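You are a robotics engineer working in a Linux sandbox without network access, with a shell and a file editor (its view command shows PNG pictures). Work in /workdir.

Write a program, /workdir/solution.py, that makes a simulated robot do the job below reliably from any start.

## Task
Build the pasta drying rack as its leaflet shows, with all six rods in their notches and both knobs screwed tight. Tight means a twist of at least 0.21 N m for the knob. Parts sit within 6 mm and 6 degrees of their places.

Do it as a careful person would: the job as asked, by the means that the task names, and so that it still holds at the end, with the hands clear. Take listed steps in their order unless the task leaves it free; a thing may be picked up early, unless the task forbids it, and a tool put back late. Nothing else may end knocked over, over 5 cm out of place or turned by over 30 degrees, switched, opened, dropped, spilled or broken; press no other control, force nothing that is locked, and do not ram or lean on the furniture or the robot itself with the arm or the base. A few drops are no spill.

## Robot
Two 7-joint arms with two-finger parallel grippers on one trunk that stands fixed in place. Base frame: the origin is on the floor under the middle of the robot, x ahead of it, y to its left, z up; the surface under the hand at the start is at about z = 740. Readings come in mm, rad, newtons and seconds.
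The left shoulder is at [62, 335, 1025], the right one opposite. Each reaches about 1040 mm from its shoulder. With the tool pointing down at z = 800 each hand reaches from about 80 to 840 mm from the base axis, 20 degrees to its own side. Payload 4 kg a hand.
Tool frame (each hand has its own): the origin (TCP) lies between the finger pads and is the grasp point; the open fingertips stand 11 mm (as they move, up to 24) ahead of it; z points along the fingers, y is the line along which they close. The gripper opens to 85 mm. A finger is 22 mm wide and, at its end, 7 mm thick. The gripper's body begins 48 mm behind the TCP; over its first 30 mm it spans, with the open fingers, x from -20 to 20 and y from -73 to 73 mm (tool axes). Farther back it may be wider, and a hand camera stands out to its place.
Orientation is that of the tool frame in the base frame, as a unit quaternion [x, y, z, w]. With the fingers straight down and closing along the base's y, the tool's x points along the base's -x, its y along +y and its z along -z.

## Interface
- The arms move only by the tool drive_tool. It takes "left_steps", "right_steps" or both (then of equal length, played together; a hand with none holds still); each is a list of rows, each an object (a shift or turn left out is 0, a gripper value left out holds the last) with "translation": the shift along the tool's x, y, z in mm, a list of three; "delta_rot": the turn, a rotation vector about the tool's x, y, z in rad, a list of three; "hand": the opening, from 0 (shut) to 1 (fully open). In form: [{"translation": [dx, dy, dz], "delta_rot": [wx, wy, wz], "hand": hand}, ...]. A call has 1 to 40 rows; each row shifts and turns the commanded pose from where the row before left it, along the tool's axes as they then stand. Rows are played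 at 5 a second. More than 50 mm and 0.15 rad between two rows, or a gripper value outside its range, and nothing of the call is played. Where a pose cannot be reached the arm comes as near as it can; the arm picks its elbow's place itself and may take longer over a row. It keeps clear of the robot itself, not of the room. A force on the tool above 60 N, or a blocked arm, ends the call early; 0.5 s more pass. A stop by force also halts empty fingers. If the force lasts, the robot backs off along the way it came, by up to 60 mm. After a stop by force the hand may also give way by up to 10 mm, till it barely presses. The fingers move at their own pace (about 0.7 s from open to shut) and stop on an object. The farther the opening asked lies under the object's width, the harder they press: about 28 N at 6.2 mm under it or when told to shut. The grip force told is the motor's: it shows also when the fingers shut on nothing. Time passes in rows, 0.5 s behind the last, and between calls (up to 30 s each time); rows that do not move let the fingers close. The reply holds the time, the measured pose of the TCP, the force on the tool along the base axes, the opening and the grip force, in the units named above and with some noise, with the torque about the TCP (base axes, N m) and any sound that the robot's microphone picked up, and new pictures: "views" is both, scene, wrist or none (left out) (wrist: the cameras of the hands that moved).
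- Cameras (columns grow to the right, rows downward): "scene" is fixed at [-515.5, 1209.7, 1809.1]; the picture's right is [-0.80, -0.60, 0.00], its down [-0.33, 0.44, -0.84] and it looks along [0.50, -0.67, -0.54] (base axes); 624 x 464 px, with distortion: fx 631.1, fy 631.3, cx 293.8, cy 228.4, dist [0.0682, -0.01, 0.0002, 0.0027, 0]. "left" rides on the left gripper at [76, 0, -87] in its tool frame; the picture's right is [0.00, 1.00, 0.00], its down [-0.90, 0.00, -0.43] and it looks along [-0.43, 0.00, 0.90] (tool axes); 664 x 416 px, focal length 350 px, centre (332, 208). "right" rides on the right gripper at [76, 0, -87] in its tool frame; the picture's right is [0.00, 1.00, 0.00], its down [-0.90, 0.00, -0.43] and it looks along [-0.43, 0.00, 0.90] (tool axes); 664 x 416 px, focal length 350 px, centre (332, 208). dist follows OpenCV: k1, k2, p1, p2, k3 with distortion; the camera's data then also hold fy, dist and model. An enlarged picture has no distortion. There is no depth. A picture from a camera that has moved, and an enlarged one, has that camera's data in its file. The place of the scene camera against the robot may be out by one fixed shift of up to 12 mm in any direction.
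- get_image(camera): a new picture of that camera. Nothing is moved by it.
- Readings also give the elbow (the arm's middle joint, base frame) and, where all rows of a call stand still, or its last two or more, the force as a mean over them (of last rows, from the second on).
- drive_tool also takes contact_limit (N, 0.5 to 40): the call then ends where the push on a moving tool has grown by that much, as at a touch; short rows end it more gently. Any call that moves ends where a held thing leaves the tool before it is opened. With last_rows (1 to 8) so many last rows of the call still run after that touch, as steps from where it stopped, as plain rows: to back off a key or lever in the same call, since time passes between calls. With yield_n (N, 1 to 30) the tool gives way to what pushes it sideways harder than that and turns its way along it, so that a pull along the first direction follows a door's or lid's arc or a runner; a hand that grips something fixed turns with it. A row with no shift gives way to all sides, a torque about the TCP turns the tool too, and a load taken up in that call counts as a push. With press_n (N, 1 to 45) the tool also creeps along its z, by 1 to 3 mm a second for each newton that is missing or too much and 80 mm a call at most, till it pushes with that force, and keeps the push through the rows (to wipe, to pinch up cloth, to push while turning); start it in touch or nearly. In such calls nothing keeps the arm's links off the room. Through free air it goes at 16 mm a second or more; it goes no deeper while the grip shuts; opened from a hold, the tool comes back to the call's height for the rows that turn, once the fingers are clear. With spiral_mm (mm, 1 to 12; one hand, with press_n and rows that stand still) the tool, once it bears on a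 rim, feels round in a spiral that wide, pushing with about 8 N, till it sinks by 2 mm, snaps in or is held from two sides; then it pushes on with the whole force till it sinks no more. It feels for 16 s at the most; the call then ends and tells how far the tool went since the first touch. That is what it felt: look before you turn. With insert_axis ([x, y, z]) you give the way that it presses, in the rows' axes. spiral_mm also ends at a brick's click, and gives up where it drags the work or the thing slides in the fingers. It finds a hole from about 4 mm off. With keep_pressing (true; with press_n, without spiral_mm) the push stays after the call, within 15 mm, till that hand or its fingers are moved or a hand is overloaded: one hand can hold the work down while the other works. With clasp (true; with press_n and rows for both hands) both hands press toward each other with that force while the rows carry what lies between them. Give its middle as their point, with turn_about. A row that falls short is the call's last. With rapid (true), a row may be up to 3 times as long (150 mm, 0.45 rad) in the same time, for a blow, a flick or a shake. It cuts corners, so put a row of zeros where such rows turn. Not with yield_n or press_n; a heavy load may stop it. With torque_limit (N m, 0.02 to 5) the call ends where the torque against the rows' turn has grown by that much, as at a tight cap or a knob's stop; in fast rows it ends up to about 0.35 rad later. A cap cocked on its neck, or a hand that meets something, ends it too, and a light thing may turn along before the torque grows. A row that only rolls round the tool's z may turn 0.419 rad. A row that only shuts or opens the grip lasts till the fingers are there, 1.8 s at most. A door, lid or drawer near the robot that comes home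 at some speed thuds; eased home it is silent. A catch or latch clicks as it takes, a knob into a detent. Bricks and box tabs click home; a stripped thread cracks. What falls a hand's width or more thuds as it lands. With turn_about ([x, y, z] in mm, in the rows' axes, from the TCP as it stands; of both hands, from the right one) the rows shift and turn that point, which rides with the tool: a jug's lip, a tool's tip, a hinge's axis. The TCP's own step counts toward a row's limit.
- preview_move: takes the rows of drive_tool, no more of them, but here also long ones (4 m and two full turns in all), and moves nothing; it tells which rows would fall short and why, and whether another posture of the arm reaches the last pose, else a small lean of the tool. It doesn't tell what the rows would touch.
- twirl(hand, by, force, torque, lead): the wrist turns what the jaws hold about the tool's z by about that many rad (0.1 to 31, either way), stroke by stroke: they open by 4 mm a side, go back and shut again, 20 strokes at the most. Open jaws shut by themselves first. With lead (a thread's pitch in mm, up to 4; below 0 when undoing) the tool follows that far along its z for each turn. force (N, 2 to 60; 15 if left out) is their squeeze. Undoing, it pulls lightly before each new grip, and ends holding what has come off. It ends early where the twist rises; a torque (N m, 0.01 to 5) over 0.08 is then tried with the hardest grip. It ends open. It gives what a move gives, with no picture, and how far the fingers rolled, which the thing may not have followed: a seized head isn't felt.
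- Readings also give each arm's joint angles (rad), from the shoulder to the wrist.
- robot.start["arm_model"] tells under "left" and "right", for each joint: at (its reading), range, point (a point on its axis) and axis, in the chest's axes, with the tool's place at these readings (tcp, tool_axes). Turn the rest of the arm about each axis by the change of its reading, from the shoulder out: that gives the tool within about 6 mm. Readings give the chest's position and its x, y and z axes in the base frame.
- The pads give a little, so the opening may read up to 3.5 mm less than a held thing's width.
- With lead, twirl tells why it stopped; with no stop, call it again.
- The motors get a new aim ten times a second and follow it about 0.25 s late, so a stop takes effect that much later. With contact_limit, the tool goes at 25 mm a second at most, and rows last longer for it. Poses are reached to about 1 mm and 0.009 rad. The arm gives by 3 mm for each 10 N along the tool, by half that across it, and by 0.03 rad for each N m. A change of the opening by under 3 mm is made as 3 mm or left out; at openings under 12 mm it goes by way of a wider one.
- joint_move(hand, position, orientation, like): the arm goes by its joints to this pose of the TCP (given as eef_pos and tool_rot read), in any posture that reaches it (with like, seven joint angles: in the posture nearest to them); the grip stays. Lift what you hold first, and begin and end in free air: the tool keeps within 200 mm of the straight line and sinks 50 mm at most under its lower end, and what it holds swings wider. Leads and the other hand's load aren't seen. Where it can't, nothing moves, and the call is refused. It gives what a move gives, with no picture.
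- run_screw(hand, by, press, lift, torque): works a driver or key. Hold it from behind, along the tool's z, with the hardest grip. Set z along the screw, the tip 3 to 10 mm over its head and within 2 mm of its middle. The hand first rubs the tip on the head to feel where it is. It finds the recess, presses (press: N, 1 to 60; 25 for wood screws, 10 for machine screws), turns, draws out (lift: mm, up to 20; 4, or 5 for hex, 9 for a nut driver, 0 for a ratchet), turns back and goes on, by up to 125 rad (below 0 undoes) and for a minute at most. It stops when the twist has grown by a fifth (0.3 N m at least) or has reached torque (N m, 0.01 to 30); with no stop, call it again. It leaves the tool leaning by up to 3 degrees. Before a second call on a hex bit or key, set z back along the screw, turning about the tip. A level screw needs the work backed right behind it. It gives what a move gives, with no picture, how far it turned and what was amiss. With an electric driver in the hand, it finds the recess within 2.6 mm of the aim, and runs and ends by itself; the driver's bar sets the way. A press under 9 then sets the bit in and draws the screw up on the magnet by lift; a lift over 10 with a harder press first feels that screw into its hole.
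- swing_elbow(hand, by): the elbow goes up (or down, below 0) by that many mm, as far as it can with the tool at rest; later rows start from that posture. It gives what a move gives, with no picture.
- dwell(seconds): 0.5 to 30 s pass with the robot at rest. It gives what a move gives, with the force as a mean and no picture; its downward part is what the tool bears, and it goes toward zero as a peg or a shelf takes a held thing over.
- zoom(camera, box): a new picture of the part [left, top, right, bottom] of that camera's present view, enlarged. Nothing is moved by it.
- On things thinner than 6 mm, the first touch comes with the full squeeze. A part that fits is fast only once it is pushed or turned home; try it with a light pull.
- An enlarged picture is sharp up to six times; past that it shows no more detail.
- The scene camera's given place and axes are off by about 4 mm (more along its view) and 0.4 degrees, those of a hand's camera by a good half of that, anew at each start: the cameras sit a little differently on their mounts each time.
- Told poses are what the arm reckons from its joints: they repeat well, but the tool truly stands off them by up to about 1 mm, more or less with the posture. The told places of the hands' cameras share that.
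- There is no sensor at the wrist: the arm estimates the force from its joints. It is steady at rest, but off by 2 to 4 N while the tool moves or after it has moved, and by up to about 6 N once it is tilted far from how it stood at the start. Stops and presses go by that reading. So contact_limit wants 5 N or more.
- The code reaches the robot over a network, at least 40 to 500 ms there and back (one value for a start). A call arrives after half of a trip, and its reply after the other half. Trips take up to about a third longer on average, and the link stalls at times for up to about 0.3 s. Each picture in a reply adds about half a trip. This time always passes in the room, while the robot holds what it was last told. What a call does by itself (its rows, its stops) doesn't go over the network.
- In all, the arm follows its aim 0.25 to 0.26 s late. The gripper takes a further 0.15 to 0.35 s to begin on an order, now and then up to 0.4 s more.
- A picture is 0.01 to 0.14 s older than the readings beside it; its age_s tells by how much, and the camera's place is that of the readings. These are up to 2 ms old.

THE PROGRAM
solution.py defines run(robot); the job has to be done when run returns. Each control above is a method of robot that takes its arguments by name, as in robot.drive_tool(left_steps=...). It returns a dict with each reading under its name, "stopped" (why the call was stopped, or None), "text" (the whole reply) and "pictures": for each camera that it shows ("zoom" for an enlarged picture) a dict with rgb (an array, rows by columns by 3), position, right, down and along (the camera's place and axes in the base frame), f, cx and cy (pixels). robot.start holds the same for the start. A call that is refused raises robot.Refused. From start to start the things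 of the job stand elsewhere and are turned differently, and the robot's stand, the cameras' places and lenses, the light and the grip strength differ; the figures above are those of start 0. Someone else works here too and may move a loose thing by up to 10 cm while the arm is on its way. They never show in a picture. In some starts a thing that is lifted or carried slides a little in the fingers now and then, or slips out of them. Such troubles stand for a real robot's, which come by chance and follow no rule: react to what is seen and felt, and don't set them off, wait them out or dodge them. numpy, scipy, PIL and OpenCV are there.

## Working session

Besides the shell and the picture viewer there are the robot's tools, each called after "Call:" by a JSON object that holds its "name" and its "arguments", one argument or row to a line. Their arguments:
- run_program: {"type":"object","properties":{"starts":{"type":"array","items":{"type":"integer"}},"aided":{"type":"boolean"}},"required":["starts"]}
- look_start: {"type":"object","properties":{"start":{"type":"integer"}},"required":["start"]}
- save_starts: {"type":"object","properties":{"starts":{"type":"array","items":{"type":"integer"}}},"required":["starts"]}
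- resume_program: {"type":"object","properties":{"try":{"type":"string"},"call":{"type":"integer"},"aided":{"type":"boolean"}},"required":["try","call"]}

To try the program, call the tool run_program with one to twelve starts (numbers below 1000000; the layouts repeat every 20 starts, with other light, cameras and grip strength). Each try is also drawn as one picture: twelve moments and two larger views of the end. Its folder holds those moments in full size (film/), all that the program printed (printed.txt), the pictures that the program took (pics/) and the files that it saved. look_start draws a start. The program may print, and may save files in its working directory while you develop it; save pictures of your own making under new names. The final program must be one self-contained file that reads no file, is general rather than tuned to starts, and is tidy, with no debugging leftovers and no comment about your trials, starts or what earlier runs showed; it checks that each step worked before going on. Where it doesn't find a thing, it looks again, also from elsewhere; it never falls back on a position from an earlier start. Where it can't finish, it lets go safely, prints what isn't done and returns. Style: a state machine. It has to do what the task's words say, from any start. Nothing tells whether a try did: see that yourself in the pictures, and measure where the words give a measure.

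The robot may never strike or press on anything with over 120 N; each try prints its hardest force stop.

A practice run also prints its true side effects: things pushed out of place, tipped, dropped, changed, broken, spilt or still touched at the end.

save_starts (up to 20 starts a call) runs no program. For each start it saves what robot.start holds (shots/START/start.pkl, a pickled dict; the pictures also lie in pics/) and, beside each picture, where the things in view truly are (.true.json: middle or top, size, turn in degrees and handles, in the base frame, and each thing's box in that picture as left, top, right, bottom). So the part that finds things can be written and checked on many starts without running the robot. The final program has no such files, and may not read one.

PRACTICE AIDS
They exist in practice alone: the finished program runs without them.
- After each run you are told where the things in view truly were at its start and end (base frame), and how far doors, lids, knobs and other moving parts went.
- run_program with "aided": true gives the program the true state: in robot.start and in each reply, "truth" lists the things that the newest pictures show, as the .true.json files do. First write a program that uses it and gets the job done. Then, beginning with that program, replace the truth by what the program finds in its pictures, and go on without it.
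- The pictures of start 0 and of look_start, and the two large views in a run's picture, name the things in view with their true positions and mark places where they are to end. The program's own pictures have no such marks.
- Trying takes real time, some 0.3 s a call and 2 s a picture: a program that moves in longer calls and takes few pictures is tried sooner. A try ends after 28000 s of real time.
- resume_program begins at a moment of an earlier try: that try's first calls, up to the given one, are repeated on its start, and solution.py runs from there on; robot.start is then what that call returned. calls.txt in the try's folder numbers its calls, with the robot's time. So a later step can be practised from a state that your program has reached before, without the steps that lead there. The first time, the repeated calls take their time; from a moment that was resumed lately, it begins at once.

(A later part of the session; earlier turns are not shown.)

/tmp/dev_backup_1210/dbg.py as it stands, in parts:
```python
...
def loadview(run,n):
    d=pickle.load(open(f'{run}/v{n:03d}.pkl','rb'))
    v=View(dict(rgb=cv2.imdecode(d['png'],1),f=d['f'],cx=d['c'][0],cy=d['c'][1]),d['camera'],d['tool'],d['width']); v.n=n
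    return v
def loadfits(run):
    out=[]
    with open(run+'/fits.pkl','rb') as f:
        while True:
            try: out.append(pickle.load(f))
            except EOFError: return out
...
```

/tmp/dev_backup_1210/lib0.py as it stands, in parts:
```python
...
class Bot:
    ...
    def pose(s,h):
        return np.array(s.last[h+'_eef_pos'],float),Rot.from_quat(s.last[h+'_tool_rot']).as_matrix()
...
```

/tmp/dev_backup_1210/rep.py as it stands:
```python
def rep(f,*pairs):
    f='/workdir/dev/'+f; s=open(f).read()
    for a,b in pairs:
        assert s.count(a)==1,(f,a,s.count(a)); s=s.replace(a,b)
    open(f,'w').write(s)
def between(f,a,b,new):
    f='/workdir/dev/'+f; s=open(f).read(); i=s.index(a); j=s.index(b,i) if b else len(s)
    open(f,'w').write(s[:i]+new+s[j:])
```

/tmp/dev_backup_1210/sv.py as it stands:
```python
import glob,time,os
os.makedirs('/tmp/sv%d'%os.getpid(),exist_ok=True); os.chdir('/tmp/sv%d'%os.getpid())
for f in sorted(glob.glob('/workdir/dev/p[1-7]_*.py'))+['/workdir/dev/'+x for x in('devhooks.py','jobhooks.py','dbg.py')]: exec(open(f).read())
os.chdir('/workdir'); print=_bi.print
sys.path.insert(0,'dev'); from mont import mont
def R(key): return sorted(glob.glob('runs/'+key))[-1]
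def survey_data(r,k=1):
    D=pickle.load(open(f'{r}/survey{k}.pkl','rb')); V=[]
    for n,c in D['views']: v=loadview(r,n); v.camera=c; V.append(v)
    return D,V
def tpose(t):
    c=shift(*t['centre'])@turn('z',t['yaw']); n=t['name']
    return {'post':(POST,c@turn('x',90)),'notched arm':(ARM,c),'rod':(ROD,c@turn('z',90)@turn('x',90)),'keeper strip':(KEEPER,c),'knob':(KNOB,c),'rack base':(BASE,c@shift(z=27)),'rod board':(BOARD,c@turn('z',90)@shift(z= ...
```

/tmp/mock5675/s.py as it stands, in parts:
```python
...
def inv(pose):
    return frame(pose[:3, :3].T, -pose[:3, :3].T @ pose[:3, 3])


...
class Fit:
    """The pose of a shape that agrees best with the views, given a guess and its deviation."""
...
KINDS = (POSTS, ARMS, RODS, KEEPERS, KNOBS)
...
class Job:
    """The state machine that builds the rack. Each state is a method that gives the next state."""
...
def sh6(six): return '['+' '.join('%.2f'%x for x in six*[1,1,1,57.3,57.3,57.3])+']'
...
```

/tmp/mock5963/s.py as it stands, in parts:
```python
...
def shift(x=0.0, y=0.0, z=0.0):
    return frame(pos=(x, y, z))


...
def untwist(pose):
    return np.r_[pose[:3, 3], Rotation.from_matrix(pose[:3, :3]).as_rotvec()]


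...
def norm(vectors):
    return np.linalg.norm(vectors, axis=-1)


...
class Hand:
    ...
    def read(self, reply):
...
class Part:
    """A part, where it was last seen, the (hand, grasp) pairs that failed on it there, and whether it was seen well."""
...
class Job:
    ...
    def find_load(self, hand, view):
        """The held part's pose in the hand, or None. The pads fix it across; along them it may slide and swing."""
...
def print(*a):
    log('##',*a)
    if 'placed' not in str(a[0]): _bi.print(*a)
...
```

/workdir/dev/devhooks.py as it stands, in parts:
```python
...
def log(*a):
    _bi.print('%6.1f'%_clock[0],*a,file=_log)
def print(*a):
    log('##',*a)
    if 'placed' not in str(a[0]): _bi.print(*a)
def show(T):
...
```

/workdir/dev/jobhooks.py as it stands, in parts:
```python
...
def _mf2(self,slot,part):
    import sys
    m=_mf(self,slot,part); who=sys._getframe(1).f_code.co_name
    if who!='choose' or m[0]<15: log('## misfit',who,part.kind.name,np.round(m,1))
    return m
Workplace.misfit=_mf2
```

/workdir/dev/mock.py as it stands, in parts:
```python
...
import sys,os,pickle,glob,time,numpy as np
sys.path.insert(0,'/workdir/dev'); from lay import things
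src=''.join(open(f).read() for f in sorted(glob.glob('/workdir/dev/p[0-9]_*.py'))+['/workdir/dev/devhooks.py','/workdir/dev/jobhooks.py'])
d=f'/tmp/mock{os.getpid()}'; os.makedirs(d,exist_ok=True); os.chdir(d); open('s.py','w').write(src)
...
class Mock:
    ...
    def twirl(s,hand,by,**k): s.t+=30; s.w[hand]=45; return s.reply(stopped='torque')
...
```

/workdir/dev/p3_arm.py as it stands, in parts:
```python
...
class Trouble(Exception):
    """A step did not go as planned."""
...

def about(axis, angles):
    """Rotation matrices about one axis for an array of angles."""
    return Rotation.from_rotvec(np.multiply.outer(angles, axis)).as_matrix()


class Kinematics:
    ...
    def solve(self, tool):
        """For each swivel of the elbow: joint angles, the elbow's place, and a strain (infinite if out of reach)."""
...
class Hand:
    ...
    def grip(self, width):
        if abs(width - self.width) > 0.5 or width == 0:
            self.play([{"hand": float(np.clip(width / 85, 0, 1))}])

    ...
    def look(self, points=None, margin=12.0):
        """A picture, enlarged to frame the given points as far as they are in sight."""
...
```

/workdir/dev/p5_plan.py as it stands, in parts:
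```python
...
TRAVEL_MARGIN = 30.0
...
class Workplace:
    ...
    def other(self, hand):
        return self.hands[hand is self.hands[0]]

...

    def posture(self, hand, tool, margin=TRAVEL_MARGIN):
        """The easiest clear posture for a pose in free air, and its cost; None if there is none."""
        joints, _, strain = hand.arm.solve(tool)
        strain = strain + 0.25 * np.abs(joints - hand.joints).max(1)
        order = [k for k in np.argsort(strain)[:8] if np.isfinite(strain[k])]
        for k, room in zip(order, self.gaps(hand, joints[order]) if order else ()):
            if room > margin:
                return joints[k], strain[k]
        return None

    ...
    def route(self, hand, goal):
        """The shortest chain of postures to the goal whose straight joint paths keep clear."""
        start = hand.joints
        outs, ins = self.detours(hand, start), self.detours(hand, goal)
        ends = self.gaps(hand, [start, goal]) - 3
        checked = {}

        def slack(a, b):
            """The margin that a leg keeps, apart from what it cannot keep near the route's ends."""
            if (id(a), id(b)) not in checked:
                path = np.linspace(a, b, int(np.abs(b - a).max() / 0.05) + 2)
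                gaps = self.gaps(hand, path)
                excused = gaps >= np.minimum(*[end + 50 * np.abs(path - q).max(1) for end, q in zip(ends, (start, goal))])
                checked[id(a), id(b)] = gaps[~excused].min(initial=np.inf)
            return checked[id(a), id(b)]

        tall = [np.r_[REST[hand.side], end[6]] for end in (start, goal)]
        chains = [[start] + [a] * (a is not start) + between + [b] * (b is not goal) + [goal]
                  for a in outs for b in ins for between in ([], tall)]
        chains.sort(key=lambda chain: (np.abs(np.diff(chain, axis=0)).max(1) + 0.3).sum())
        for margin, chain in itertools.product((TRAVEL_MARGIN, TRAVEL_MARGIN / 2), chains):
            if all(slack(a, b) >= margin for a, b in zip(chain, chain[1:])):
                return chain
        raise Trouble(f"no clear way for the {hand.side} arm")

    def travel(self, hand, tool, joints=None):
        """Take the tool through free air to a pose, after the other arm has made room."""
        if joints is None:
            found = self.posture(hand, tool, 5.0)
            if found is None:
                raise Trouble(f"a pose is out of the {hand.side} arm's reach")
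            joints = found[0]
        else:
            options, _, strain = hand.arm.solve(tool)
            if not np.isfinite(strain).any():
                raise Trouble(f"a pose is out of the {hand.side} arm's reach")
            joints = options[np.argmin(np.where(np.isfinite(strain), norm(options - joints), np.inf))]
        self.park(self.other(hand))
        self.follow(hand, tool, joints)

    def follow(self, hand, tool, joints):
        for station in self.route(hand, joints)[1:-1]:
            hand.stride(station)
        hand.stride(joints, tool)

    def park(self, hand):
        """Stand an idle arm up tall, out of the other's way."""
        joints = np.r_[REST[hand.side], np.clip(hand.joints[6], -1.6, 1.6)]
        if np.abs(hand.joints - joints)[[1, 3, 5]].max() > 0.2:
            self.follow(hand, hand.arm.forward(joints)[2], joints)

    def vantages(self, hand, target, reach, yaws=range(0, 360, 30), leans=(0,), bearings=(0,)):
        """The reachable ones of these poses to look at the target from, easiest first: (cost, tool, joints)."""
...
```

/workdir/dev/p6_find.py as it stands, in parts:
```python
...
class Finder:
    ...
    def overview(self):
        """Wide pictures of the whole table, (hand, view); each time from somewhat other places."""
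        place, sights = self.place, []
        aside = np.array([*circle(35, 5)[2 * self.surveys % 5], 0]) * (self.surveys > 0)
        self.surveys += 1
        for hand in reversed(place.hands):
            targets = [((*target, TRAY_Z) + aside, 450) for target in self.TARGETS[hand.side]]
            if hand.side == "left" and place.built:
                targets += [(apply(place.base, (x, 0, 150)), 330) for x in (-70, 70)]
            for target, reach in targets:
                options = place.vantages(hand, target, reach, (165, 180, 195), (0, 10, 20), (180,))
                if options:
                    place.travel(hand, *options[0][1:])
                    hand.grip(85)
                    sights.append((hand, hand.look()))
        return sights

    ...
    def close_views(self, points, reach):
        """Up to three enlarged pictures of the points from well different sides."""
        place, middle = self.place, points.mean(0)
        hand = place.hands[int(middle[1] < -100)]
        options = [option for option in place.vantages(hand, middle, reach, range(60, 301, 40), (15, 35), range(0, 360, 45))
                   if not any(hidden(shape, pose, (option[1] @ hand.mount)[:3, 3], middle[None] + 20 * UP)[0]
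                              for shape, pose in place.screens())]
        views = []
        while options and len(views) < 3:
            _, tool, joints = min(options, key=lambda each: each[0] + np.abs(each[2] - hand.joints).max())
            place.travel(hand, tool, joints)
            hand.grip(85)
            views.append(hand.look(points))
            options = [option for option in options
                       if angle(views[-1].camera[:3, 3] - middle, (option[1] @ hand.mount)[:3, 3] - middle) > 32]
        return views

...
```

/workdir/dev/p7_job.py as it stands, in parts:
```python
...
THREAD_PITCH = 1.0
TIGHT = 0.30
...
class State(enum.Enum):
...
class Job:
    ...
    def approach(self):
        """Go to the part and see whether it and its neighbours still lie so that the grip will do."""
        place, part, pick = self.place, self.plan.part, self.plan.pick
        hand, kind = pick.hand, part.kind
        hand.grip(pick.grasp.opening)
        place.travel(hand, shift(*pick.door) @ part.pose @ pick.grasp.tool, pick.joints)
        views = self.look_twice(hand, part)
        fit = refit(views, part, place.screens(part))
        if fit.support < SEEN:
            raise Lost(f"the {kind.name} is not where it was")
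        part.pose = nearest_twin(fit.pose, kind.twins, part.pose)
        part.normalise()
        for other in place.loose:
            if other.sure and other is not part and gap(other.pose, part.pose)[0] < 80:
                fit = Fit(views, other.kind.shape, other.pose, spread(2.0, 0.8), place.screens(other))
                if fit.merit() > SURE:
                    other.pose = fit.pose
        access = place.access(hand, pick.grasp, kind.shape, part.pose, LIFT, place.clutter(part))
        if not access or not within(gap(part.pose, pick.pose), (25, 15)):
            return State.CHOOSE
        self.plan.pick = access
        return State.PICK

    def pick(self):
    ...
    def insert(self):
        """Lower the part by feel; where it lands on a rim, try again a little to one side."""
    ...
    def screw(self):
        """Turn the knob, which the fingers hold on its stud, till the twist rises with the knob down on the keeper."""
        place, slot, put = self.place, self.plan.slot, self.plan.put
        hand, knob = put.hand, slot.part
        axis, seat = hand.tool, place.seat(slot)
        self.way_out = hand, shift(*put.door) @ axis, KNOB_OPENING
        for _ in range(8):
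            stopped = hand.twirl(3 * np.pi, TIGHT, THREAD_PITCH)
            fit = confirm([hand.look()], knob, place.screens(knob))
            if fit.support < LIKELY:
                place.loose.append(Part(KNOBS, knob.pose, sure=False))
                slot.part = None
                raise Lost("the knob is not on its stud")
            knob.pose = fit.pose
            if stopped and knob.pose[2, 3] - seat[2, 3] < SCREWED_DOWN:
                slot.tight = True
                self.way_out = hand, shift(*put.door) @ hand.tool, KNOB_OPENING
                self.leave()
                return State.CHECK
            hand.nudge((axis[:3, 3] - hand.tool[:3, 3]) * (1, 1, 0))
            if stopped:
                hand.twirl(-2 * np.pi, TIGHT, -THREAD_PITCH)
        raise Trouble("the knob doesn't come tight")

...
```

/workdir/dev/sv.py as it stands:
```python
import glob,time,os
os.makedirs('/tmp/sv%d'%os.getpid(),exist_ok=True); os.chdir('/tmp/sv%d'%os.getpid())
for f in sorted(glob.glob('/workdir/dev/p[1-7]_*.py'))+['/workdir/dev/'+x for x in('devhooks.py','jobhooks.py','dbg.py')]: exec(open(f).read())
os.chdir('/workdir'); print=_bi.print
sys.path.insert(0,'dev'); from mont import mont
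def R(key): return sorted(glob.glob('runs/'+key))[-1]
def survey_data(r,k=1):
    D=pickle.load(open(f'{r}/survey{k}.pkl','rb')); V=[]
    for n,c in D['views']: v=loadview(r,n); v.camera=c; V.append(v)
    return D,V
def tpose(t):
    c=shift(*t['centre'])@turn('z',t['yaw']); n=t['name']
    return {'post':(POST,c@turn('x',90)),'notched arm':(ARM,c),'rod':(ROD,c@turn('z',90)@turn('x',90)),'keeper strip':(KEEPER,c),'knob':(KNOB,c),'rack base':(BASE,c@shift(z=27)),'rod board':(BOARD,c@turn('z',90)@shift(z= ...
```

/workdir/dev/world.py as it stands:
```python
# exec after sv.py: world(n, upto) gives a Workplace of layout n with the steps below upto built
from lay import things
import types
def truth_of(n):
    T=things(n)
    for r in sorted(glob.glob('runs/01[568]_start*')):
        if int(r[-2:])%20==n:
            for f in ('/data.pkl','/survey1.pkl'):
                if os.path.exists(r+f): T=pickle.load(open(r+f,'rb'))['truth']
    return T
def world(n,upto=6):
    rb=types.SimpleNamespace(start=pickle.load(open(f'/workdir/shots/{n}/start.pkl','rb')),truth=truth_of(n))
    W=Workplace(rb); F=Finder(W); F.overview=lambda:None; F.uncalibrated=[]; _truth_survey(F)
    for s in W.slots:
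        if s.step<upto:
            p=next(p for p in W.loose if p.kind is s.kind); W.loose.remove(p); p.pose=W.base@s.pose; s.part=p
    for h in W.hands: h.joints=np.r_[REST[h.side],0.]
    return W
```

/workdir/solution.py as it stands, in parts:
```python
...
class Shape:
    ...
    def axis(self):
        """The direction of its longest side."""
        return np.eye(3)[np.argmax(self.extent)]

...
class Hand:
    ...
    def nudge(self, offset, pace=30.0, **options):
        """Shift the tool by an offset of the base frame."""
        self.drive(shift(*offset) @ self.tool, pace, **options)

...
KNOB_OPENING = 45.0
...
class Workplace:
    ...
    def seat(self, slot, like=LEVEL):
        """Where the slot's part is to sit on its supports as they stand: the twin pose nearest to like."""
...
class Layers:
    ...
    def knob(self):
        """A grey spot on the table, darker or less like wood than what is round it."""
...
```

```bash
cd /workdir; cat > /tmp/e5.py <<'EOF'
import sys; sys.path.insert(0,'/workdir/dev')
from rep import *
rep('p3_arm.py',('''def about(axis, angles):''','''class Blocked(Trouble):
    """There is no clear way to a pose."""


def about(axis, angles):'''))
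rep('p5_plan.py',
('raise Trouble(f"no clear way for the {hand.side} arm")','raise Blocked(f"no clear way for the {hand.side} arm")'))
between('p5_plan.py','    def travel(self','    def follow(','''    def travel(self, hand, tool, like):
        """Take the tool through free air to a pose, in about this posture, after the other arm has made room."""
        options, _, strain = hand.arm.solve(tool)
        if not np.isfinite(strain).any():
            raise Blocked(f"a pose is out of the {hand.side} arm's reach")
        self.park(self.other(hand))
        self.follow(hand, tool, options[np.argmin(np.where(np.isfinite(strain), norm(options - like), np.inf))])

    def visit(self, hand, vantages):
        """Go, with open fingers, to the first of these vantages to which there is a way; was there one?"""
        for _, tool, joints in vantages[:5]:
            with contextlib.suppress(Blocked):
                self.travel(hand, tool, joints)
                hand.grip(85)
                return True
        return False

''')
rep('p5_plan.py',('''    def posture(self, hand, tool, margin=TRAVEL_MARGIN):''','''    def posture(self, hand, tool):'''),
('''            if room > margin:
                return joints[k], strain[k]''','''            if room > TRAVEL_MARGIN:
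                return joints[k], strain[k]'''))
rep('p6_find.py',
('''                options = place.vantages(hand, target, reach, (165, 180, 195), (0, 10, 20), (180,))
                if options:
                    place.travel(hand, *options[0][1:])
                    hand.grip(85)
''','''                if place.visit(hand, place.vantages(hand, target, reach, (165, 180, 195), (0, 10, 20), (180,))):
'''),
('''            if options:
                place.travel(hand, *options[0][1:])
                views.append(hand.look())
''','''            if place.visit(hand, options):
                views.append(hand.look())
'''),
('''        while options and len(views) < 3:
            _, tool, joints = min(options, key=lambda each: each[0] + np.abs(each[2] - hand.joints).max())
            place.travel(hand, tool, joints)
            hand.grip(85)
            views.append(hand.look(points))
''','''        while len(views) < 3 and place.visit(hand, sorted(options, key=lambda each: each[0] + norm(each[2] - hand.joints))):
            views.append(hand.look(points))
'''))
rep('p7_job.py',
('''        place.travel(hand, shift(*pick.door) @ part.pose @ pick.grasp.tool, pick.joints)
''','''        try:
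            place.travel(hand, shift(*pick.door) @ part.pose @ pick.grasp.tool, pick.joints)
        except Blocked:
            part.failed += ((hand, pick.grasp),)
            return State.CHOOSE
'''))
EOF
python3 /tmp/e5.py; export OMP_NUM_THREADS=1; (python3 dev/mock.py 0 1 9 > /tmp/m0.txt 2>&1 &); python3 dev/mock.py 11 12 14 | uniq -c; sleep 30; uniq -c /tmp/m0.txt; grep -h inspect /tmp/mock*/log.txt | awk '{print $NF}' | sort | uniq -c
```

```text
      1 The rack is built and both knobs are tight.
      1 11 sim 1108 s, calls 778, pics 151, real 67 s, built 14 /tmp/mock5982
      1 CHOOSE: no loose knob is in sight
      1 The rack is built and both knobs are tight.
      1 12 sim 1219 s, calls 806, pics 157, real 27 s, built 14 /tmp/mock5982
      1 CHOOSE: no loose knob is in sight
      1 The rack is built and both knobs are tight.
      1 14 sim 1122 s, calls 750, pics 149, real 16 s, built 14 /tmp/mock5982
      1 The rack is built and both knobs are tight.
      1 0 sim 1181 s, calls 765, pics 145, real 33 s, built 14 /tmp/mock5981
      1 The rack is built and both knobs are tight.
      1 1 sim 1043 s, calls 730, pics 143, real 22 s, built 14 /tmp/mock5981
      1 The rack is built and both knobs are tight.
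      1 9 sim 1143 s, calls 777, pics 149, real 58 s, built 14 /tmp/mock5981
      1 The rack is built and both knobs are tight.
      1 9 sim 1141 s, calls 776, pics 149, real 60 s, built 14 /tmp/mock5938
      1 1
      7 2
     59 3
```

```bash
cd /workdir; cat runs/014_start15/log.txt | grep -v "jump\|creep" | cut -c1-190 | head -120
```

```text
 733.8 resumed
 733.8 STATE choose call 571
 733.8 STATE pick call 571 keeper strip right tilt 0/0 [492.0, -157.0, 763.0] [-176.0, 0.0, 0.0] -> [282.9, 204.5, 965.0] [163.5, -0.1, -0.0]
 746.4    fit keeper [1, 2] [491.8, -156.4, 762.3] [-176.4, 0.0, 0.2] d [0.13 -0.56 -0.73 0.22 0.04 -0.38] sup 0.97 len 956
 750.9   descended [[0.16, -0.08, 0.47]] dt 3.0
 752.7   guarded right left [ 0.1 -0.1  0.3] F [ 0.7 -1.2  0.6]
 758.8    fit keeper* [3] [0.6, 0.2, 15.4] [-90.0, 0.2, -179.9] d [-0.18 -0.40 0.31 -0.22 -0.02 -0.10] sup 0.86 len 225
 758.8 STATE align call 590
 767.7    fit keeper* [4] [0.4, 0.3, 15.7] [-89.9, 0.2, -178.8] d [-0.17 0.23 -0.31 1.15 -0.01 -0.10] sup 0.90 len 230
 767.7    fit arm [4] [284.5, 204.0, 948.7] [-16.9, 0.9, 0.1] d [1.22 0.29 0.66 -0.09 -0.32 -0.23] sup 0.79 len 461
 767.7    fit post [4] [284.7, 204.1, 870.2] [163.3, -0.0, 0.0] d [-0.12 -0.01 0.00 0.01 -0.00 -0.03] sup 0.78 len 103
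 770.3    fit keeper* [5] [0.9, 0.1, 15.2] [-89.9, 0.2, -179.1] d [0.22 -0.44 0.58 -0.32 0.00 -0.03] sup 0.85 len 226
 770.3    fit arm [4, 5] [284.5, 204.0, 948.7] [-16.8, 0.5, -0.1] d [-0.03 -0.07 -0.01 -0.17 -0.38 0.06] sup 0.80 len 900
 770.3    fit post [4, 5] [284.6, 204.0, 870.2] [163.3, -0.0, 0.1] d [0.05 0.05 -0.08 0.01 0.01 -0.03] sup 0.79 len 217
 771.6 STATE insert call 599
 780.6   descended [[0.4, 0.07, 0.16], [0.4, 0.07, 0.06]] dt 9.0
 782.2   guarded right left [-0.5  0.1  3.5] F [ 3.3 -1.1  7.1]
 787.5 STATE check call 615
 791.1    fit keeper [6, 7] [285.3, 206.0, 964.7] [163.4, -0.8, 0.3] d [-0.22 -2.09 -1.99 0.25 -1.06 -0.09] sup 0.83 len 932
 791.1    fit arm [6, 7] [284.6, 204.4, 948.7] [-16.7, 0.3, -0.1] d [0.04 0.46 0.01 0.01 -0.14 0.13] sup 0.84 len 230
 791.1    fit post [6, 7] [285.1, 204.0, 870.2] [163.4, 0.0, 0.1] d [-0.43 0.24 0.01 0.02 0.03 0.10] sup 0.73 len 95
 791.1 ## keeper strip placed: 1.9 mm and 0.7 degrees off its seat
 791.1 STATE choose call 620
 791.1 STATE pick call 620 keeper strip left tilt 10/10 [537.0, -154.0, 763.0] [-176.0, 0.0, 0.0] -> [504.8, 139.4, 965.2] [-16.5, 0.1, 0.0]
 804.5    fit keeper [8, 9] [536.4, -154.9, 763.3] [-176.7, -1.5, 0.0] d [0.70 0.83 0.26 0.01 -1.51 -0.74] sup 0.99 len 972
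 809.0   descended [[0.65, -0.06, 0.72]] dt 2.8
 810.8   guarded left left [-0.7  0.3 -1. ] F [-0.2 -0.7 -1.3]
 816.9    fit keeper* [10] [0.6, -0.2, 23.0] [89.9, -0.5, 169.2] d [-0.19 0.07 0.03 -0.60 0.01 0.12] sup 0.93 len 251
 816.9 STATE align call 639
 830.7    fit keeper* [11] [0.2, -0.2, 23.6] [89.7, -0.6, 172.2] d [0.03 -0.18 -0.71 3.00 0.01 0.17] sup 0.81 len 244
 830.7    fit arm [11] [504.9, 138.5, 948.6] [163.3, -0.4, 0.2] d [1.81 -0.05 -0.28 -0.00 0.22 -0.15] sup 0.82 len 530
 830.7    fit post [11] [505.1, 139.4, 871.1] [161.9, -0.3, -0.3] d [-1.58 1.51 -0.00 -0.11 -0.11 0.03] sup 0.74 len 98
 833.3    fit keeper* [12] [-0.5, 0.2, 24.5] [90.0, -0.5, 170.8] d [0.36 -0.59 -1.01 -1.35 0.01 -0.25] sup 0.85 len 254
 833.3    fit arm [11, 12] [505.0, 138.2, 949.1] [163.2, -0.3, -0.0] d [-0.16 0.27 0.46 -0.20 0.04 -0.08] sup 0.83 len 1010
 833.3    fit post [11, 12] [505.0, 139.1, 871.3] [162.0, -0.3, -0.3] d [0.23 0.02 -0.27 -0.00 0.01 0.11] sup 0.73 len 197
 834.5 STATE insert call 649
 840.5   descended [[0.09, 0.15, 0.71], [0.07, 0.15, 0.63]] dt 6.0
 842.3   guarded left left [-0.1 -1.   0.1] F [-0.8  2.5  0.1]
 846.5 STATE check call 660
 850.2    fit keeper [13, 14] [505.5, 138.1, 964.0] [-17.0, 0.6, -0.1] d [-0.12 0.17 -0.38 -0.42 0.49 -0.08] sup 0.95 len 983
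 850.2    fit arm [13, 14] [504.8, 137.7, 948.9] [163.0, -0.3, -0.1] d [0.00 0.52 -0.17 -0.05 0.04 -0.18] sup 0.92 len 297
 850.2    fit post [13, 14] [505.5, 139.0, 871.1] [162.2, -0.2, -0.2] d [-0.51 -0.56 -0.10 0.10 0.03 0.11] sup 0.71 len 71
 850.2 ## keeper strip placed: 2.1 mm and 0.6 degrees off its seat
 850.2 STATE choose call 665
 850.2 STATE pick call 665 knob left tilt 0/0 [301.0, 550.0, 760.0] [-45.0, 0.0, 0.0] -> [503.0, 139.2, 980.2] [-61.5, 0.1, -0.0]
 860.4    fit knob [15, 16] [301.0, 550.5, 759.6] [-45.1, 0.1, 0.1] d [-0.39 0.35 -0.39 0.13 0.14 -0.07] sup 0.77 len 600
 864.6   descended [[-0.26, -0.46, -0.72]] dt 2.6
 866.4   guarded left left [-0.2  0.3  1.1] F [ 0.2 -2.2  1.2]
 872.6    fit knob* [17] [-0.6, -0.1, 19.9] [113.1, 0.8, 178.8] d [-0.14 0.02 0.40 -0.89 -0.54 -0.60] sup 0.77 len 231
 872.6 STATE align call 683
 880.9    fit knob* [18] [-0.6, -0.1, 19.9] [111.8, 0.8, 179.4] d [-0.01 -0.05 -0.03 0.58 -0.03 1.27] sup 0.83 len 229
 880.9    fit keeper [18] [505.4, 138.0, 964.1] [-16.9, 0.5, -0.1] d [0.00 -0.10 0.04 -0.03 -0.04 0.05] sup 0.92 len 448
 880.9    fit post [18] [505.6, 139.0, 871.1] [162.2, -0.2, -0.2] d [-0.08 -0.15 -0.01 0.01 -0.01 0.00] sup 0.76 len 24
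 883.3    fit knob* [19] [-0.6, -0.1, 19.9] [112.0, 0.7, 179.3] d [0.02 0.01 0.00 -0.09 0.06 -0.19] sup 0.84 len 229
 883.3    fit keeper [18, 19] [505.3, 138.0, 963.8] [-16.9, 0.5, -0.2] d [-0.08 -0.05 -0.30 -0.10 -0.04 0.03] sup 0.94 len 745
 883.3    fit post [18, 19] [505.3, 139.2, 870.7] [162.2, -0.2, -0.2] d [0.24 -0.13 -0.05 0.01 0.02 -0.00] sup 0.71 len 52
 884.7 STATE screw call 692
 893.9   descended [[0.43, -0.11, -1.16]] dt 9.2
 897.4   guarded left left [ 0.2 -0.2  1.2] F [-0.8 -0.5 -0.7]
 898.5 ## knob over seat 1.2406416873673152 [-0.79 -0.52 -0.89]
 898.5 clock: 936.0
left_eef_pos: [504.9, 137.0, 1000.6]
left_tool_rot: [-0.428, 0.904, 0.007, 0.008]
left_contact_force: [0.6, -0.4, 1.0]
left_mean force: [0.9, -0.9, 1.35]
left_torque: [0.05, 0.2, 0.03]
left_grip_width: 44.5
left_finger_force: 0.2
left_joint angles: [0.019, 0.541, -0.667, 1.4, 0.356, 1.321, 1.552]
left_elbow: [273.9, 333.1, 1387.0]
right_eef_pos: [491.4, -328.6, 1424.8]
right_tool_rot: [0.886, 0.096, 0.452, 0.047]
right_contact_force: [5.3, -3.1, 0.8]
right_mean force: [5.33, -3.08, 0.63]
right_torque: [0.21, 0.58, 0.67]
right_grip_width: 32.6
right_finger_force: 0.1
right_joint angles: [0.014, -0.201, 0.01, 1.203, 0.002, 1.197, 0.215]
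right_elbow: [-24.0, -337.0, 1436.9]
chest position: [-0.1, 0.1, 1024.8]
chest axes: [[1.0, 0.0, 0.0], [0.0, 1.0, 0.0], [0.0, 0.0, 1.0]]
fingers rolled: 9.425
strokes: 4 ['stopped', 'text', 'clock', 'left_eef_pos', 'left_tool_rot', 'left_contact_force', 'left_mean force', 'left_torque', 'left_grip_width', 'left_finger_force', 'left_joint angles', 
 936.0    >> left fingers rolled: 9.425 | strokes: 4
 936.0 ## knob over seat -0.059358312632639354 [ 0.9  -0.9   1.35] None
 937.1    fit knob [21] [505.2, 137.7, 984.2] [118.6, -0.6, -0.8] d [0.17 0.26 3.42 0.83 0.88 -0.08] sup 0.82 len 303
 937.1 clock: 984.9
left_eef_pos: [504.8, 135.6, 1000.6]
left_tool_rot: [-0.432, 0.902, 0.007, 0.007]
left_contact_force: [-0.8, -0.6, -1.5]
left_mean force: [-0.46, -0.69, -1.36]
left_torque: [0.26, -0.06, 0.01]
left_grip_width: 44.9
left_finger_force: 0.2
left_joint angles: [0.028, 0.543, -0.66, 1.395, 0.353, 1.323, 1.543]
left_elbow: [274.0, 331.0, 1387.0]
right_eef_pos: [491.2, -328.6, 1424.9]
right_tool_rot: [0.886, 0.096, 0.452, 0.047]
right_contact_force: [5.2, -2.9, -0.3]
right_mean force: [5.16, -2.93, -0.24]
right_torque: [0.23, 0.51, 0.5]
right_grip_width: 32.6
right_finger_force: 0.0
right_joint angles: [0.014, -0.201, 0.01, 1.203, 0.002, 1.197, 0.215]
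right_elbow: [-24.0, -337.0, 1436.9]
chest position: [-0.1, 0.1, 1024.8]
chest axes: [[1.0, 0.0, 0.0], [0.0, 1.0, 0.0], [0.0, 0.0, 1.0]]
fingers rolled: 9.425
strokes: 5 ['stopped', 'text', 'clock', 'left_eef_pos', 'left_tool_rot', 'left_contact_force', 'left_mean force', 'left_torque', 'left_grip_width', 'left_finger_force', 'left_joint angles', 
 984.9    >> left fingers rolled: 9.425 | strokes: 5
 984.9 ## knob over seat -0.059358312632639354 [-0.46 -0.69 -1.36] None
 986.1    fit knob [22] [504.5, 137.8, 983.2] [119.8, -0.2, -0.7] d [1.71 0.02 2.56 0.85 1.28 0.66] sup 0.84 len 284
 986.1 clock: 1035.1
left_eef_pos: [504.5, 135.8, 999.8]
left_tool_rot: [-0.434, 0.901, 0.008, 0.005]
left_contact_force: [-0.6, -0.7, -0.4]
left_mean force: [-0.22, -0.51, -0.32]
left_torque: [0.01, 0.1, 0.21]
left_grip_width: 44.9
left_finger_force: 0.1
```

```bash
cd /workdir; cat runs/014_start15/log.txt | grep -v "jump\|creep" | grep -v "^left_\|^right_\|^chest" | cut -c1-190 | sed -n 75,160p; cat runs/014_start15/printed.txt | tail -5 | cut -c1-300
```

```text
strokes: 5 ['stopped', 'text', 'clock', 'left_eef_pos', 'left_tool_rot', 'left_contact_force', 'left_mean force', 'left_torque', 'left_grip_width', 'left_finger_force', 'left_joint angles', 
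1035.1    >> left fingers rolled: 9.425 | strokes: 5
1035.1 ## knob over seat -0.8593583126327076 [-0.22 -0.51 -0.32] None
1036.2    fit knob [23] [504.8, 137.6, 981.7] [119.9, -0.4, -0.6] d [1.05 -0.33 1.62 0.71 1.24 0.43] sup 0.85 len 283
1036.2 clock: 1084.0
fingers rolled: 9.425
strokes: 5 ['stopped', 'text', 'clock', 'left_eef_pos', 'left_tool_rot', 'left_contact_force', 'left_mean force', 'left_torque', 'left_grip_width', 'left_finger_force', 'left_joint angles', 
1084.0    >> left fingers rolled: 9.425 | strokes: 5
1084.0 ## knob over seat -1.7593583126326848 [ 1.13 -1.91 -0.26] None
1085.1    fit knob [24] [504.3, 137.1, 980.7] [120.3, -0.2, -0.4] d [1.25 -1.58 1.57 0.97 1.14 -0.02] sup 0.83 len 302
1085.1 clock: 1098.1
fingers rolled: 0.192
strokes: 2
stopped: the twist at the wrist rose to the torque asked for ['stopped', 'text', 'clock', 'left_eef_pos', 'left_tool_rot', 'left_contact_force', 'left_mean force', 'left_torque', 'left_grip_
1098.1    STOP left the twist at the wrist rose to the torque asked for
1098.1 ## knob over seat -2.0593583126326394 [-0.27 -1.12 -0.2 ] the twist at the wrist rose to the torque asked for
1099.2    fit knob [25] [504.2, 137.1, 980.8] [96.3, -0.3, -0.3] d [1.89 -1.32 1.99 0.89 1.30 -1.64] sup 0.79 len 287
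1102.3 STATE check call 723
1106.0    fit knob [26, 27] [504.9, 137.9, 979.4] [97.3, -0.5, -0.4] d [2.58 -2.12 0.59 0.78 1.07 -0.58] sup 0.82 len 599
1106.0    fit keeper [26, 27] [505.2, 137.8, 963.7] [-15.3, 0.6, -0.3] d [-0.03 -0.19 -0.11 -0.06 0.15 1.62] sup 0.87 len 384
1106.0    fit post [26, 27] [504.9, 138.1, 870.6] [162.3, -0.2, -0.2] d [0.01 0.92 -0.00 -0.02 0.01 0.15] sup 0.99 len 50
1106.0 ## knob placed: 1.3 mm and 21.2 degrees off its seat
1106.0 STATE choose call 728
1106.0 STATE pick call 728 knob left tilt 0/0 [290.0, 461.0, 760.0] [-149.0, 0.0, 0.0] -> [282.3, 204.3, 980.3] [28.5, 0.0, 0.1]
1122.4    fit knob [28, 29] [289.9, 461.5, 760.0] [-149.0, 0.2, -0.2] d [-0.19 -0.47 -0.01 -0.23 0.16 0.02] sup 0.74 len 600
1126.9   descended [[0.26, 0.5, 0.1]] dt 3.0
1128.7   guarded left left [-0.6 -0.7 -0.7] F [ 1.4 -1.3 -0.9]
1134.8    fit knob* [30] [0.5, -0.1, 18.4] [-112.6, 0.6, -179.8] d [0.12 -0.03 0.04 0.14 -0.38 0.12] sup 0.84 len 232
1134.8 STATE align call 748
1147.5    fit knob* [31] [0.3, -0.2, 18.6] [-112.8, 0.5, -179.4] d [0.15 0.17 -0.21 0.43 0.16 0.20] sup 0.86 len 229
1147.5    fit keeper [31] [283.7, 202.6, 964.5] [163.4, -0.8, 0.2] d [-1.25 2.63 0.16 -0.09 -0.02 0.01] sup 0.90 len 431
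1147.5    fit post [31] [283.4, 201.0, 870.0] [163.4, 0.0, 0.1] d [0.34 -0.32 0.02 0.03 0.03 -0.00] sup 0.75 len 24
1149.8    fit knob* [32] [0.3, -0.2, 18.6] [-112.7, 0.5, -179.5] d [-0.03 -0.02 0.04 -0.04 -0.07 -0.10] sup 0.85 len 229
1149.8    fit keeper [31, 32] [283.9, 202.8, 964.0] [163.4, -0.8, 0.1] d [-0.13 -0.21 -0.44 -0.08 0.00 -0.02] sup 0.93 len 858
1149.8    fit post [31, 32] [283.9, 201.7, 869.6] [163.4, 0.0, 0.1] d [-0.22 -0.58 -0.02 0.04 -0.02 -0.00] sup 0.70 len 49
1151.1 STATE screw call 758
1160.0   descended [[-0.1, -0.59, -0.59]] dt 8.9
1163.1    STOP left stopped in row 12 (left hand): the force on the tool changed by as much as was asked; the commanded pose now lies on the row's line, as far along as t
1163.1   guarded left left [ 0.5 -0.2  6. ] F [ 0.8 -0.2 -0.4]
1164.2 ## knob over seat 6.00089951795826 [ 0.77 -0.2  -0.43]
1164.2 clock: 1222.3
fingers rolled: 9.425
strokes: 5 ['stopped', 'text', 'clock', 'left_eef_pos', 'left_tool_rot', 'left_contact_force', 'left_mean force', 'left_torque', 'left_grip_width', 'left_finger_force', 'left_joint angles', 
1222.3    >> left fingers rolled: 9.425 | strokes: 5
1222.3 ## knob over seat 4.600899517958283 [ 0.39 -2.11  0.34] None
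1223.4    fit knob [34] [284.5, 202.4, 984.5] [27.9, 0.5, -0.1] d [-0.66 -0.34 0.31 -0.26 -0.34 -0.64] sup 0.80 len 285
1223.4 clock: 1278.7
fingers rolled: 9.425
strokes: 5 ['stopped', 'text', 'clock', 'left_eef_pos', 'left_tool_rot', 'left_contact_force', 'left_mean force', 'left_torque', 'left_grip_width', 'left_finger_force', 'left_joint angles', 
1278.7    >> left fingers rolled: 9.425 | strokes: 5
1278.7 ## knob over seat 4.00089951795826 [ 1.33 -0.06  0.64] None
1279.8    fit knob [35] [284.5, 202.4, 982.8] [27.9, 0.2, 0.0] d [-1.47 -0.24 -0.73 -0.41 -0.34 -0.78] sup 0.84 len 285
1279.8 clock: 1346.6
fingers rolled: 7.941
strokes: 5 ['stopped', 'text', 'clock', 'left_eef_pos', 'left_tool_rot', 'left_contact_force', 'left_mean force', 'left_torque', 'left_grip_width', 'left_finger_force', 'left_joint angles', 
1346.6    >> left fingers rolled: 7.941 | strokes: 5
1346.6 ## knob over seat 4.00089951795826 [-0.76 -1.23 -0.37] None
1347.7    fit knob [36] [285.0, 204.0, 982.2] [-131.1, -1.1, 0.8] d [1.67 -1.36 -1.43 0.88 0.04 -5.66] sup 0.50 len 286
1347.7 clock: 1394.6
fingers rolled: 9.425
strokes: 4 ['stopped', 'text', 'clock', 'left_eef_pos', 'left_tool_rot', 'left_contact_force', 'left_mean force', 'left_torque', 'left_grip_width', 'left_finger_force', 'left_joint angles', 
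1394.6    >> left fingers rolled: 9.425 | strokes: 4
1394.6 ## knob over seat 3.400899517958237 [ 0.2  -1.8   0.89] None
1395.7    fit knob [37] [286.1, 202.7, 980.8] [37.9, 0.3, 1.8] d [-2.99 -0.13 -2.09 0.72 0.46 -16.99] sup 0.57 len 301
1395.7 clock: 1411.9
fingers rolled: 1.274
strokes: 3
stopped: the twist at the wrist rose to the torque asked for ['stopped', 'text', 'clock', 'left_eef_pos', 'left_tool_rot', 'left_contact_force', 'left_mean force', 'left_torque', 'left_grip_
1411.9    STOP left the twist at the wrist rose to the torque asked for
1411.9 ## knob over seat 3.3008995179582143 [ 1.91 -1.57 -0.17] the twist at the wrist rose to the torque asked for
1413.0    fit knob [38] [284.2, 203.0, 979.2] [-41.2, -0.3, 0.7] d [-0.30 -3.14 -3.61 0.46 0.14 10.26] sup 0.83 len 302
1416.0 STATE check call 789
1419.7    fit knob [39, 40] [283.4, 203.1, 981.2] [-47.9, 0.0, -0.4] d [-0.88 -3.76 -1.58 -0.68 0.35 3.61] sup 0.66 len 630
1419.7    fit keeper [39, 40] [284.5, 202.8, 964.1] [164.7, -0.9, 0.2] d [-0.53 -0.18 0.10 0.09 -0.17 1.27] sup 0.81 len 447
1419.7    fit post [39, 40] [284.5, 201.7, 869.6] [163.4, 0.0, 0.1] d [0.00 -0.01 -0.00 -0.02 0.00 0.04] sup 0.85 len 29
1419.7 ## knob placed: 2.2 mm and 13.6 degrees off its seat
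1419.7 STATE choose call 794
1419.7 STATE finish call 794
knob over seat 4.600899517958283 [ 0.39 -2.11  0.34] None
knob over seat 4.00089951795826 [ 1.33 -0.06  0.64] None
knob over seat 4.00089951795826 [-0.76 -1.23 -0.37] None
knob over seat 3.400899517958237 [ 0.2  -1.8   0.89] None
knob over seat 3.3008995179582143 [ 1.91 -1.57 -0.17] the twist at the wrist rose to the torque asked for
```

```bash
cd /workdir; export OMP_NUM_THREADS=1; cat > /tmp/h1.py <<'EOF'
exec(open('/workdir/dev/sv.py').read())
import types
VERBOSE[0]=False
KN={k.shape.name:k for k in KINDS}
for r in sys.argv[1:]:
    r=R(r); F=loadfits(r); prev=None; seen=set()
    for ns,name,guess,dev,pose,scr,sup,held in F:
        if not held or ns[0] in seen: continue
        seen.add(ns[0])
        v=loadview(r,ns[0]); job=Job.__new__(Job); job.place=types.SimpleNamespace(bodies=lambda:[])
        hand=types.SimpleNamespace(load=Part(KN[name],guess))
        fits=[]; _i=Fit.__init__
        def spy(s,*a,**k): _i(s,*a,**k); fits.append(s)
        Fit.__init__=spy; p=job.find_load(hand,v); Fit.__init__=_i
        print(r[5:8],r[-2:],name,ns,'old',sh6(untwist(inv(guess)@pose)),'%.2f'%sup,'new',None if p is None else sh6(untwist(inv(guess)@p)),['%.2f'%f.support for f in fits])
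EOF
python3 /tmp/h1.py '014*' '018*41' '018*46' | cut -c1-170 | grep -v " rod"
```

```text
014 15 keeper [3] old [-0.18 -0.40 0.31 -0.22 -0.02 -0.10] 0.86 new [-0.22 -0.14 0.01 -0.00 -0.02 -0.13] ['0.87', '0.84', '0.85']
014 15 keeper [4] old [-0.17 0.23 -0.31 1.15 -0.01 -0.10] 0.90 new [-0.14 0.05 -0.17 0.22 -0.01 -0.10] ['0.85', '0.88', '0.88']
014 15 keeper [5] old [0.22 -0.44 0.58 -0.32 0.00 -0.03] 0.85 new [0.23 -0.13 0.14 -0.03 0.01 -0.14] ['0.83', '0.89', '0.89']
014 15 keeper [10] old [-0.19 0.07 0.03 -0.60 0.01 0.12] 0.93 new [-0.17 0.09 0.00 -0.03 0.01 0.08] ['0.91', '0.89', '0.91']
014 15 keeper [11] old [0.03 -0.18 -0.71 3.00 0.01 0.17] 0.81 new [0.13 0.19 -0.24 -0.19 0.01 -0.19] ['0.80', '0.85', '0.86']
014 15 keeper [12] old [0.36 -0.59 -1.01 -1.35 0.01 -0.25] 0.85 new [0.32 -1.07 -1.68 -1.94 0.02 -0.30] ['0.78', '0.88', '0.88']
014 15 knob [17] old [-0.14 0.02 0.40 -0.89 -0.54 -0.60] 0.77 new [-0.11 -0.06 0.27 -0.58 -0.37 -0.54] ['0.76', '0.77', '0.77']
014 15 knob [18] old [-0.01 -0.05 -0.03 0.58 -0.03 1.27] 0.83 new [-0.02 -0.05 -0.02 0.38 0.04 0.98] ['0.83', '0.83', '0.83']
014 15 knob [19] old [0.02 0.01 0.00 -0.09 0.06 -0.19] 0.84 new [0.03 0.01 0.00 -0.13 0.13 -0.46] ['0.84', '0.84', '0.84']
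014 15 knob [30] old [0.12 -0.03 0.04 0.14 -0.38 0.12] 0.84 new [0.10 -0.02 0.04 0.11 -0.23 0.13] ['0.84', '0.83', '0.83']
014 15 knob [31] old [0.15 0.17 -0.21 0.43 0.16 0.20] 0.86 new [0.11 0.06 -0.08 0.22 0.09 0.10] ['0.85', '0.86', '0.86']
014 15 knob [32] old [-0.03 -0.02 0.04 -0.04 -0.07 -0.10] 0.85 new [-0.04 -0.04 0.06 -0.08 -0.09 -0.21] ['0.84', '0.84', '0.84']
018 41 post [18] old [-0.28 0.79 0.98 0.66 0.03 0.03] 0.92 new [-0.29 0.11 -0.05 0.15 -0.00 0.03] ['0.89', '0.92', '0.93']
018 41 post [19] old [0.09 -1.23 -1.16 0.80 0.01 -0.01] 0.94 new [0.06 0.02 -1.02 0.07 -0.01 -0.01] ['0.93', '0.94', '0.96']
018 41 post [20] old [-0.40 0.09 0.04 0.20 -0.22 0.04] 0.93 new [-0.37 0.04 -0.12 0.07 -0.21 0.04] ['0.93', '0.92', '0.92']
018 41 post [21] old [-0.17 0.40 -3.39 2.21 -0.16 0.01] 0.42 new None ['0.45', '0.51', '0.52']
018 41 post [26] old [-0.36 0.29 0.17 0.49 -0.03 0.04] 0.94 new [-0.34 0.07 -0.39 0.10 -0.03 0.04] ['0.91', '0.94', '0.87']
018 41 post [27] old [0.04 1.09 0.21 -0.74 0.02 0.01] 0.88 new [0.05 0.01 0.25 -0.02 0.03 0.01] ['0.87', '0.88', '0.88']
018 41 post [28] old [-0.04 0.07 -0.05 -0.01 0.02 0.01] 0.80 new [-0.04 0.01 -0.08 -0.00 0.02 0.01] ['0.80', '0.81', '0.80']
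018 41 post [29] old [-0.01 0.98 -3.20 2.36 0.10 0.00] 0.36 new None ['0.35', '0.45', '0.46']
018 41 arm [34] old [-0.10 0.22 0.48 -0.03 0.20 0.06] 0.93 new [-0.08 0.10 0.24 -0.03 0.17 0.07] ['0.94', '0.93', '0.93']
018 41 arm [35] old [-0.01 -0.46 -0.03 -0.08 0.20 0.16] 0.91 new [-0.02 -0.42 0.00 -0.02 0.21 0.16] ['0.91', '0.91', '0.91']
018 41 arm [36] old [-0.08 0.04 0.03 -0.00 0.16 -0.00] 0.91 new [-0.07 0.03 0.02 -0.00 0.15 0.00] ['0.91', '0.91', '0.91']
018 41 arm [37] old [-0.17 0.00 0.00 0.02 0.07 -0.17] 0.86 new [-0.16 -0.00 -0.01 0.02 0.07 -0.16] ['0.86', '0.86', '0.86']
018 41 arm [42] old [-0.17 0.35 0.67 0.09 0.10 -0.02] 0.94 new [-0.15 0.15 0.32 -0.00 0.05 -0.02] ['0.93', '0.94', '0.94']
018 41 arm [43] old [-0.10 -0.33 -0.34 -0.44 0.06 -0.14] 0.86 new [-0.12 0.01 -0.01 -0.06 0.09 -0.10] ['0.87', '0.86', '0.86']
018 41 arm [44] old [0.03 0.05 0.10 0.07 0.05 0.03] 0.88 new [0.04 0.00 0.04 0.02 0.04 0.02] ['0.88', '0.88', '0.88']
018 41 arm [45] old [0.04 -0.15 -0.17 -0.04 0.04 0.14] 0.82 new [0.03 -0.00 0.01 0.02 0.04 0.15] ['0.82', '0.82', '0.81']
018 46 post [18] old [0.10 0.55 0.81 0.73 -0.06 -0.01] 0.95 new [0.11 0.11 -0.14 0.16 -0.07 -0.01] ['0.91', '0.95', '0.88']
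018 46 post [19] old [-0.01 -0.75 -1.73 -1.13 0.04 0.01] 0.91 new [0.13 -0.06 -0.10 -0.11 0.10 -0.01] ['0.89', '0.92', '0.92']
018 46 post [20] old [0.07 0.13 0.06 0.11 0.03 -0.00] 0.86 new [0.04 0.03 -0.09 0.04 0.01 -0.00] ['0.87', '0.91', '0.87']
018 46 post [21] old [-0.04 -0.43 -0.45 -1.00 -0.04 0.01] 0.42 new None ['0.42', '0.50', '0.54']
018 46 post [26] old [0.11 0.45 0.84 0.47 0.03 -0.01] 0.95 new [0.12 0.07 0.15 0.09 0.03 -0.01] ['0.92', '0.88', '0.95']
018 46 post [27] old [0.30 -1.70 -2.19 -0.78 0.03 -0.03] 0.91 new [0.00 -0.10 -0.36 -0.14 -0.09 0.00] ['0.85', '0.90', '0.91']
018 46 post [28] old [0.04 -0.10 0.12 -0.17 0.02 -0.01] 0.85 new [0.01 -0.03 0.32 -0.04 -0.01 -0.01] ['0.85', '0.85', '0.85']
018 46 post [29] old [-0.01 -0.08 0.88 -0.41 0.03 0.00] 0.84 new [-0.02 -0.05 1.19 -0.09 0.06 0.00] ['0.85', '0.85', '0.85']
018 46 post [30] old [0.06 -0.11 0.47 -0.36 -0.01 -0.00] 0.89 new [0.07 -0.06 0.76 -0.10 0.01 -0.01] ['0.89', '0.89', '0.89']
018 46 post [31] old [0.04 -0.22 0.54 -0.21 -0.02 -0.00] 0.87 new [0.03 -0.05 0.76 -0.07 -0.01 -0.00] ['0.87', '0.87', '0.87']
018 46 post [32] old [0.04 -0.11 0.51 -0.28 -0.04 -0.00] 0.89 new [0.03 -0.05 0.73 -0.08 -0.03 -0.00] ['0.89', '0.89', '0.89']
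018 46 post [33] old [0.00 -0.05 0.81 0.11 -0.06 0.01] 0.88 new [0.02 -0.02 0.64 -0.03 -0.06 0.00] ['0.87', '0.87', '0.86']
018 46 post [34] old [0.03 -0.64 -0.44 0.16 -0.04 0.01] 0.83 new [0.04 -0.02 -0.16 -0.01 -0.03 0.01] ['0.82', '0.82', '0.84']
018 46 post [35] old [0.01 0.05 0.22 0.01 0.04 -0.01] 0.89 new [0.01 0.02 0.23 0.02 0.04 -0.01] ['0.89', '0.88', '0.88']
018 46 post [36] old [-0.05 -0.07 0.34 -0.34 -0.10 0.01] 0.88 new [-0.03 -0.05 0.61 -0.08 -0.08 0.00] ['0.88', '0.88', '0.89']
018 46 post [37] old [-0.06 0.06 0.66 -0.22 -0.09 0.01] 0.88 new [-0.05 -0.03 0.73 -0.06 -0.08 0.01] ['0.88', '0.88', '0.88']
018 46 post [38] old [-0.07 0.21 -0.36 0.08 -0.10 -0.00] 0.89 new [-0.07 0.04 -0.49 0.05 -0.10 0.00] ['0.89', '0.89', '0.89']
018 46 post [39] old [0.05 0.09 0.56 -0.18 0.03 -0.00] 0.89 new [0.06 -0.02 0.60 -0.04 0.03 -0.00] ['0.89', '0.89', '0.89']
018 46 post [40] old [-0.07 0.11 1.02 0.32 -0.07 0.01] 0.90 new [-0.02 0.01 0.58 0.01 -0.05 0.01] ['0.89', '0.90', '0.89']
018 46 post [41] old [0.01 0.47 -1.47 1.39 0.11 -0.00] 0.45 new None ['0.44', '0.53', '0.51']
018 46 arm [46] old [0.37 0.16 0.12 0.09 0.22 0.02] 0.89 new [0.38 0.11 0.05 0.02 0.21 0.02] ['0.89', '0.89', '0.89']
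018 46 arm [47] old [-0.13 -0.16 -0.15 -0.15 0.05 -0.01] 0.86 new [-0.13 -0.06 -0.04 -0.01 0.07 -0.03] ['0.86', '0.86', '0.86']
018 46 arm [48] old [0.08 0.01 -0.04 0.10 -0.01 0.14] 0.87 new [0.07 -0.00 -0.03 0.04 -0.02 0.14] ['0.87', '0.87', '0.87']
018 46 arm [49] old [-0.17 -0.04 -0.12 -0.12 -0.11 -0.12] 0.82 new [-0.19 0.02 -0.04 -0.03 -0.10 -0.14] ['0.82', '0.82', '0.82']
018 46 arm [54] old [0.26 -0.18 0.28 -0.06 0.18 0.07] 0.90 new [0.27 -0.23 0.14 -0.02 0.16 0.08] ['0.90', '0.90', '0.90']
018 46 arm [55] old [0.01 -0.49 -0.40 -0.79 0.12 0.20] 0.86 new [0.04 -0.14 -0.09 -0.16 0.09 0.16] ['0.85', '0.86', '0.87']
018 46 arm [56] old [0.09 -0.02 -0.08 -0.01 0.01 0.06] 0.84 new [0.09 0.00 -0.04 0.01 0.01 0.05] ['0.84', '0.84', '0.84']
018 46 arm [57] old [-0.12 -0.18 -0.11 -0.23 0.16 0.04] 0.80 new [-0.12 -0.09 -0.02 -0.06 0.17 0.03] ['0.80', '0.80', '0.80']
```

```bash
cd /workdir; cat > /tmp/e6.py <<'EOF'
import sys; sys.path.insert(0,'/workdir/dev')
from rep import *
rep('p7_job.py',
('''        axis, seat = hand.tool, place.seat(slot)
        self.way_out = hand, shift(*put.door) @ axis, KNOB_OPENING
''','''        seat = place.seat(slot)
'''),
('''            stopped = hand.twirl(3 * np.pi, TIGHT, THREAD_PITCH)
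''','''            self.way_out = hand, shift(*put.door) @ hand.tool, KNOB_OPENING
            stopped = hand.twirl(3 * np.pi, TIGHT, THREAD_PITCH)
'''),
('''            hand.nudge((axis[:3, 3] - hand.tool[:3, 3]) * (1, 1, 0))
''','''            hand.nudge(knob.pose[:3, 3] - (hand.tool @ inv(put.grasp.tool))[:3, 3])
'''))
rep('jobhooks.py',
("    if who!='choose' or m[0]<15: log('## misfit',who,part.kind.name,np.round(m,1))\n",
"""    if who!='choose' or m[0]<15:
        T=sorted((t for t in getattr(self.robot,'truth',[]) if t['name']==part.kind.name),key=lambda t:norm(part.pose[:3,3]-t['centre']))
        log('## misfit',who,part.kind.name,np.round(m,1),part.pose[:3,3].round(1),*[(t['centre'],t['yaw'],t['tilt']) for t in T[:1]])
"""))
rep('devhooks.py',("    if 'placed' not in str(a[0]): _bi.print(*a)","    _bi.print('%.0f'%_clock[0],*a)"))
EOF
python3 /tmp/e6.py; export OMP_NUM_THREADS=1; python3 dev/mock.py 15; dev/build.sh; echo "PATIENCE=4" >> solution.py
```

```text
983 The rack is built and both knobs are tight.
15 sim 983 s, calls 694, pics 140, real 14 s, built 14 /tmp/mock6065
```

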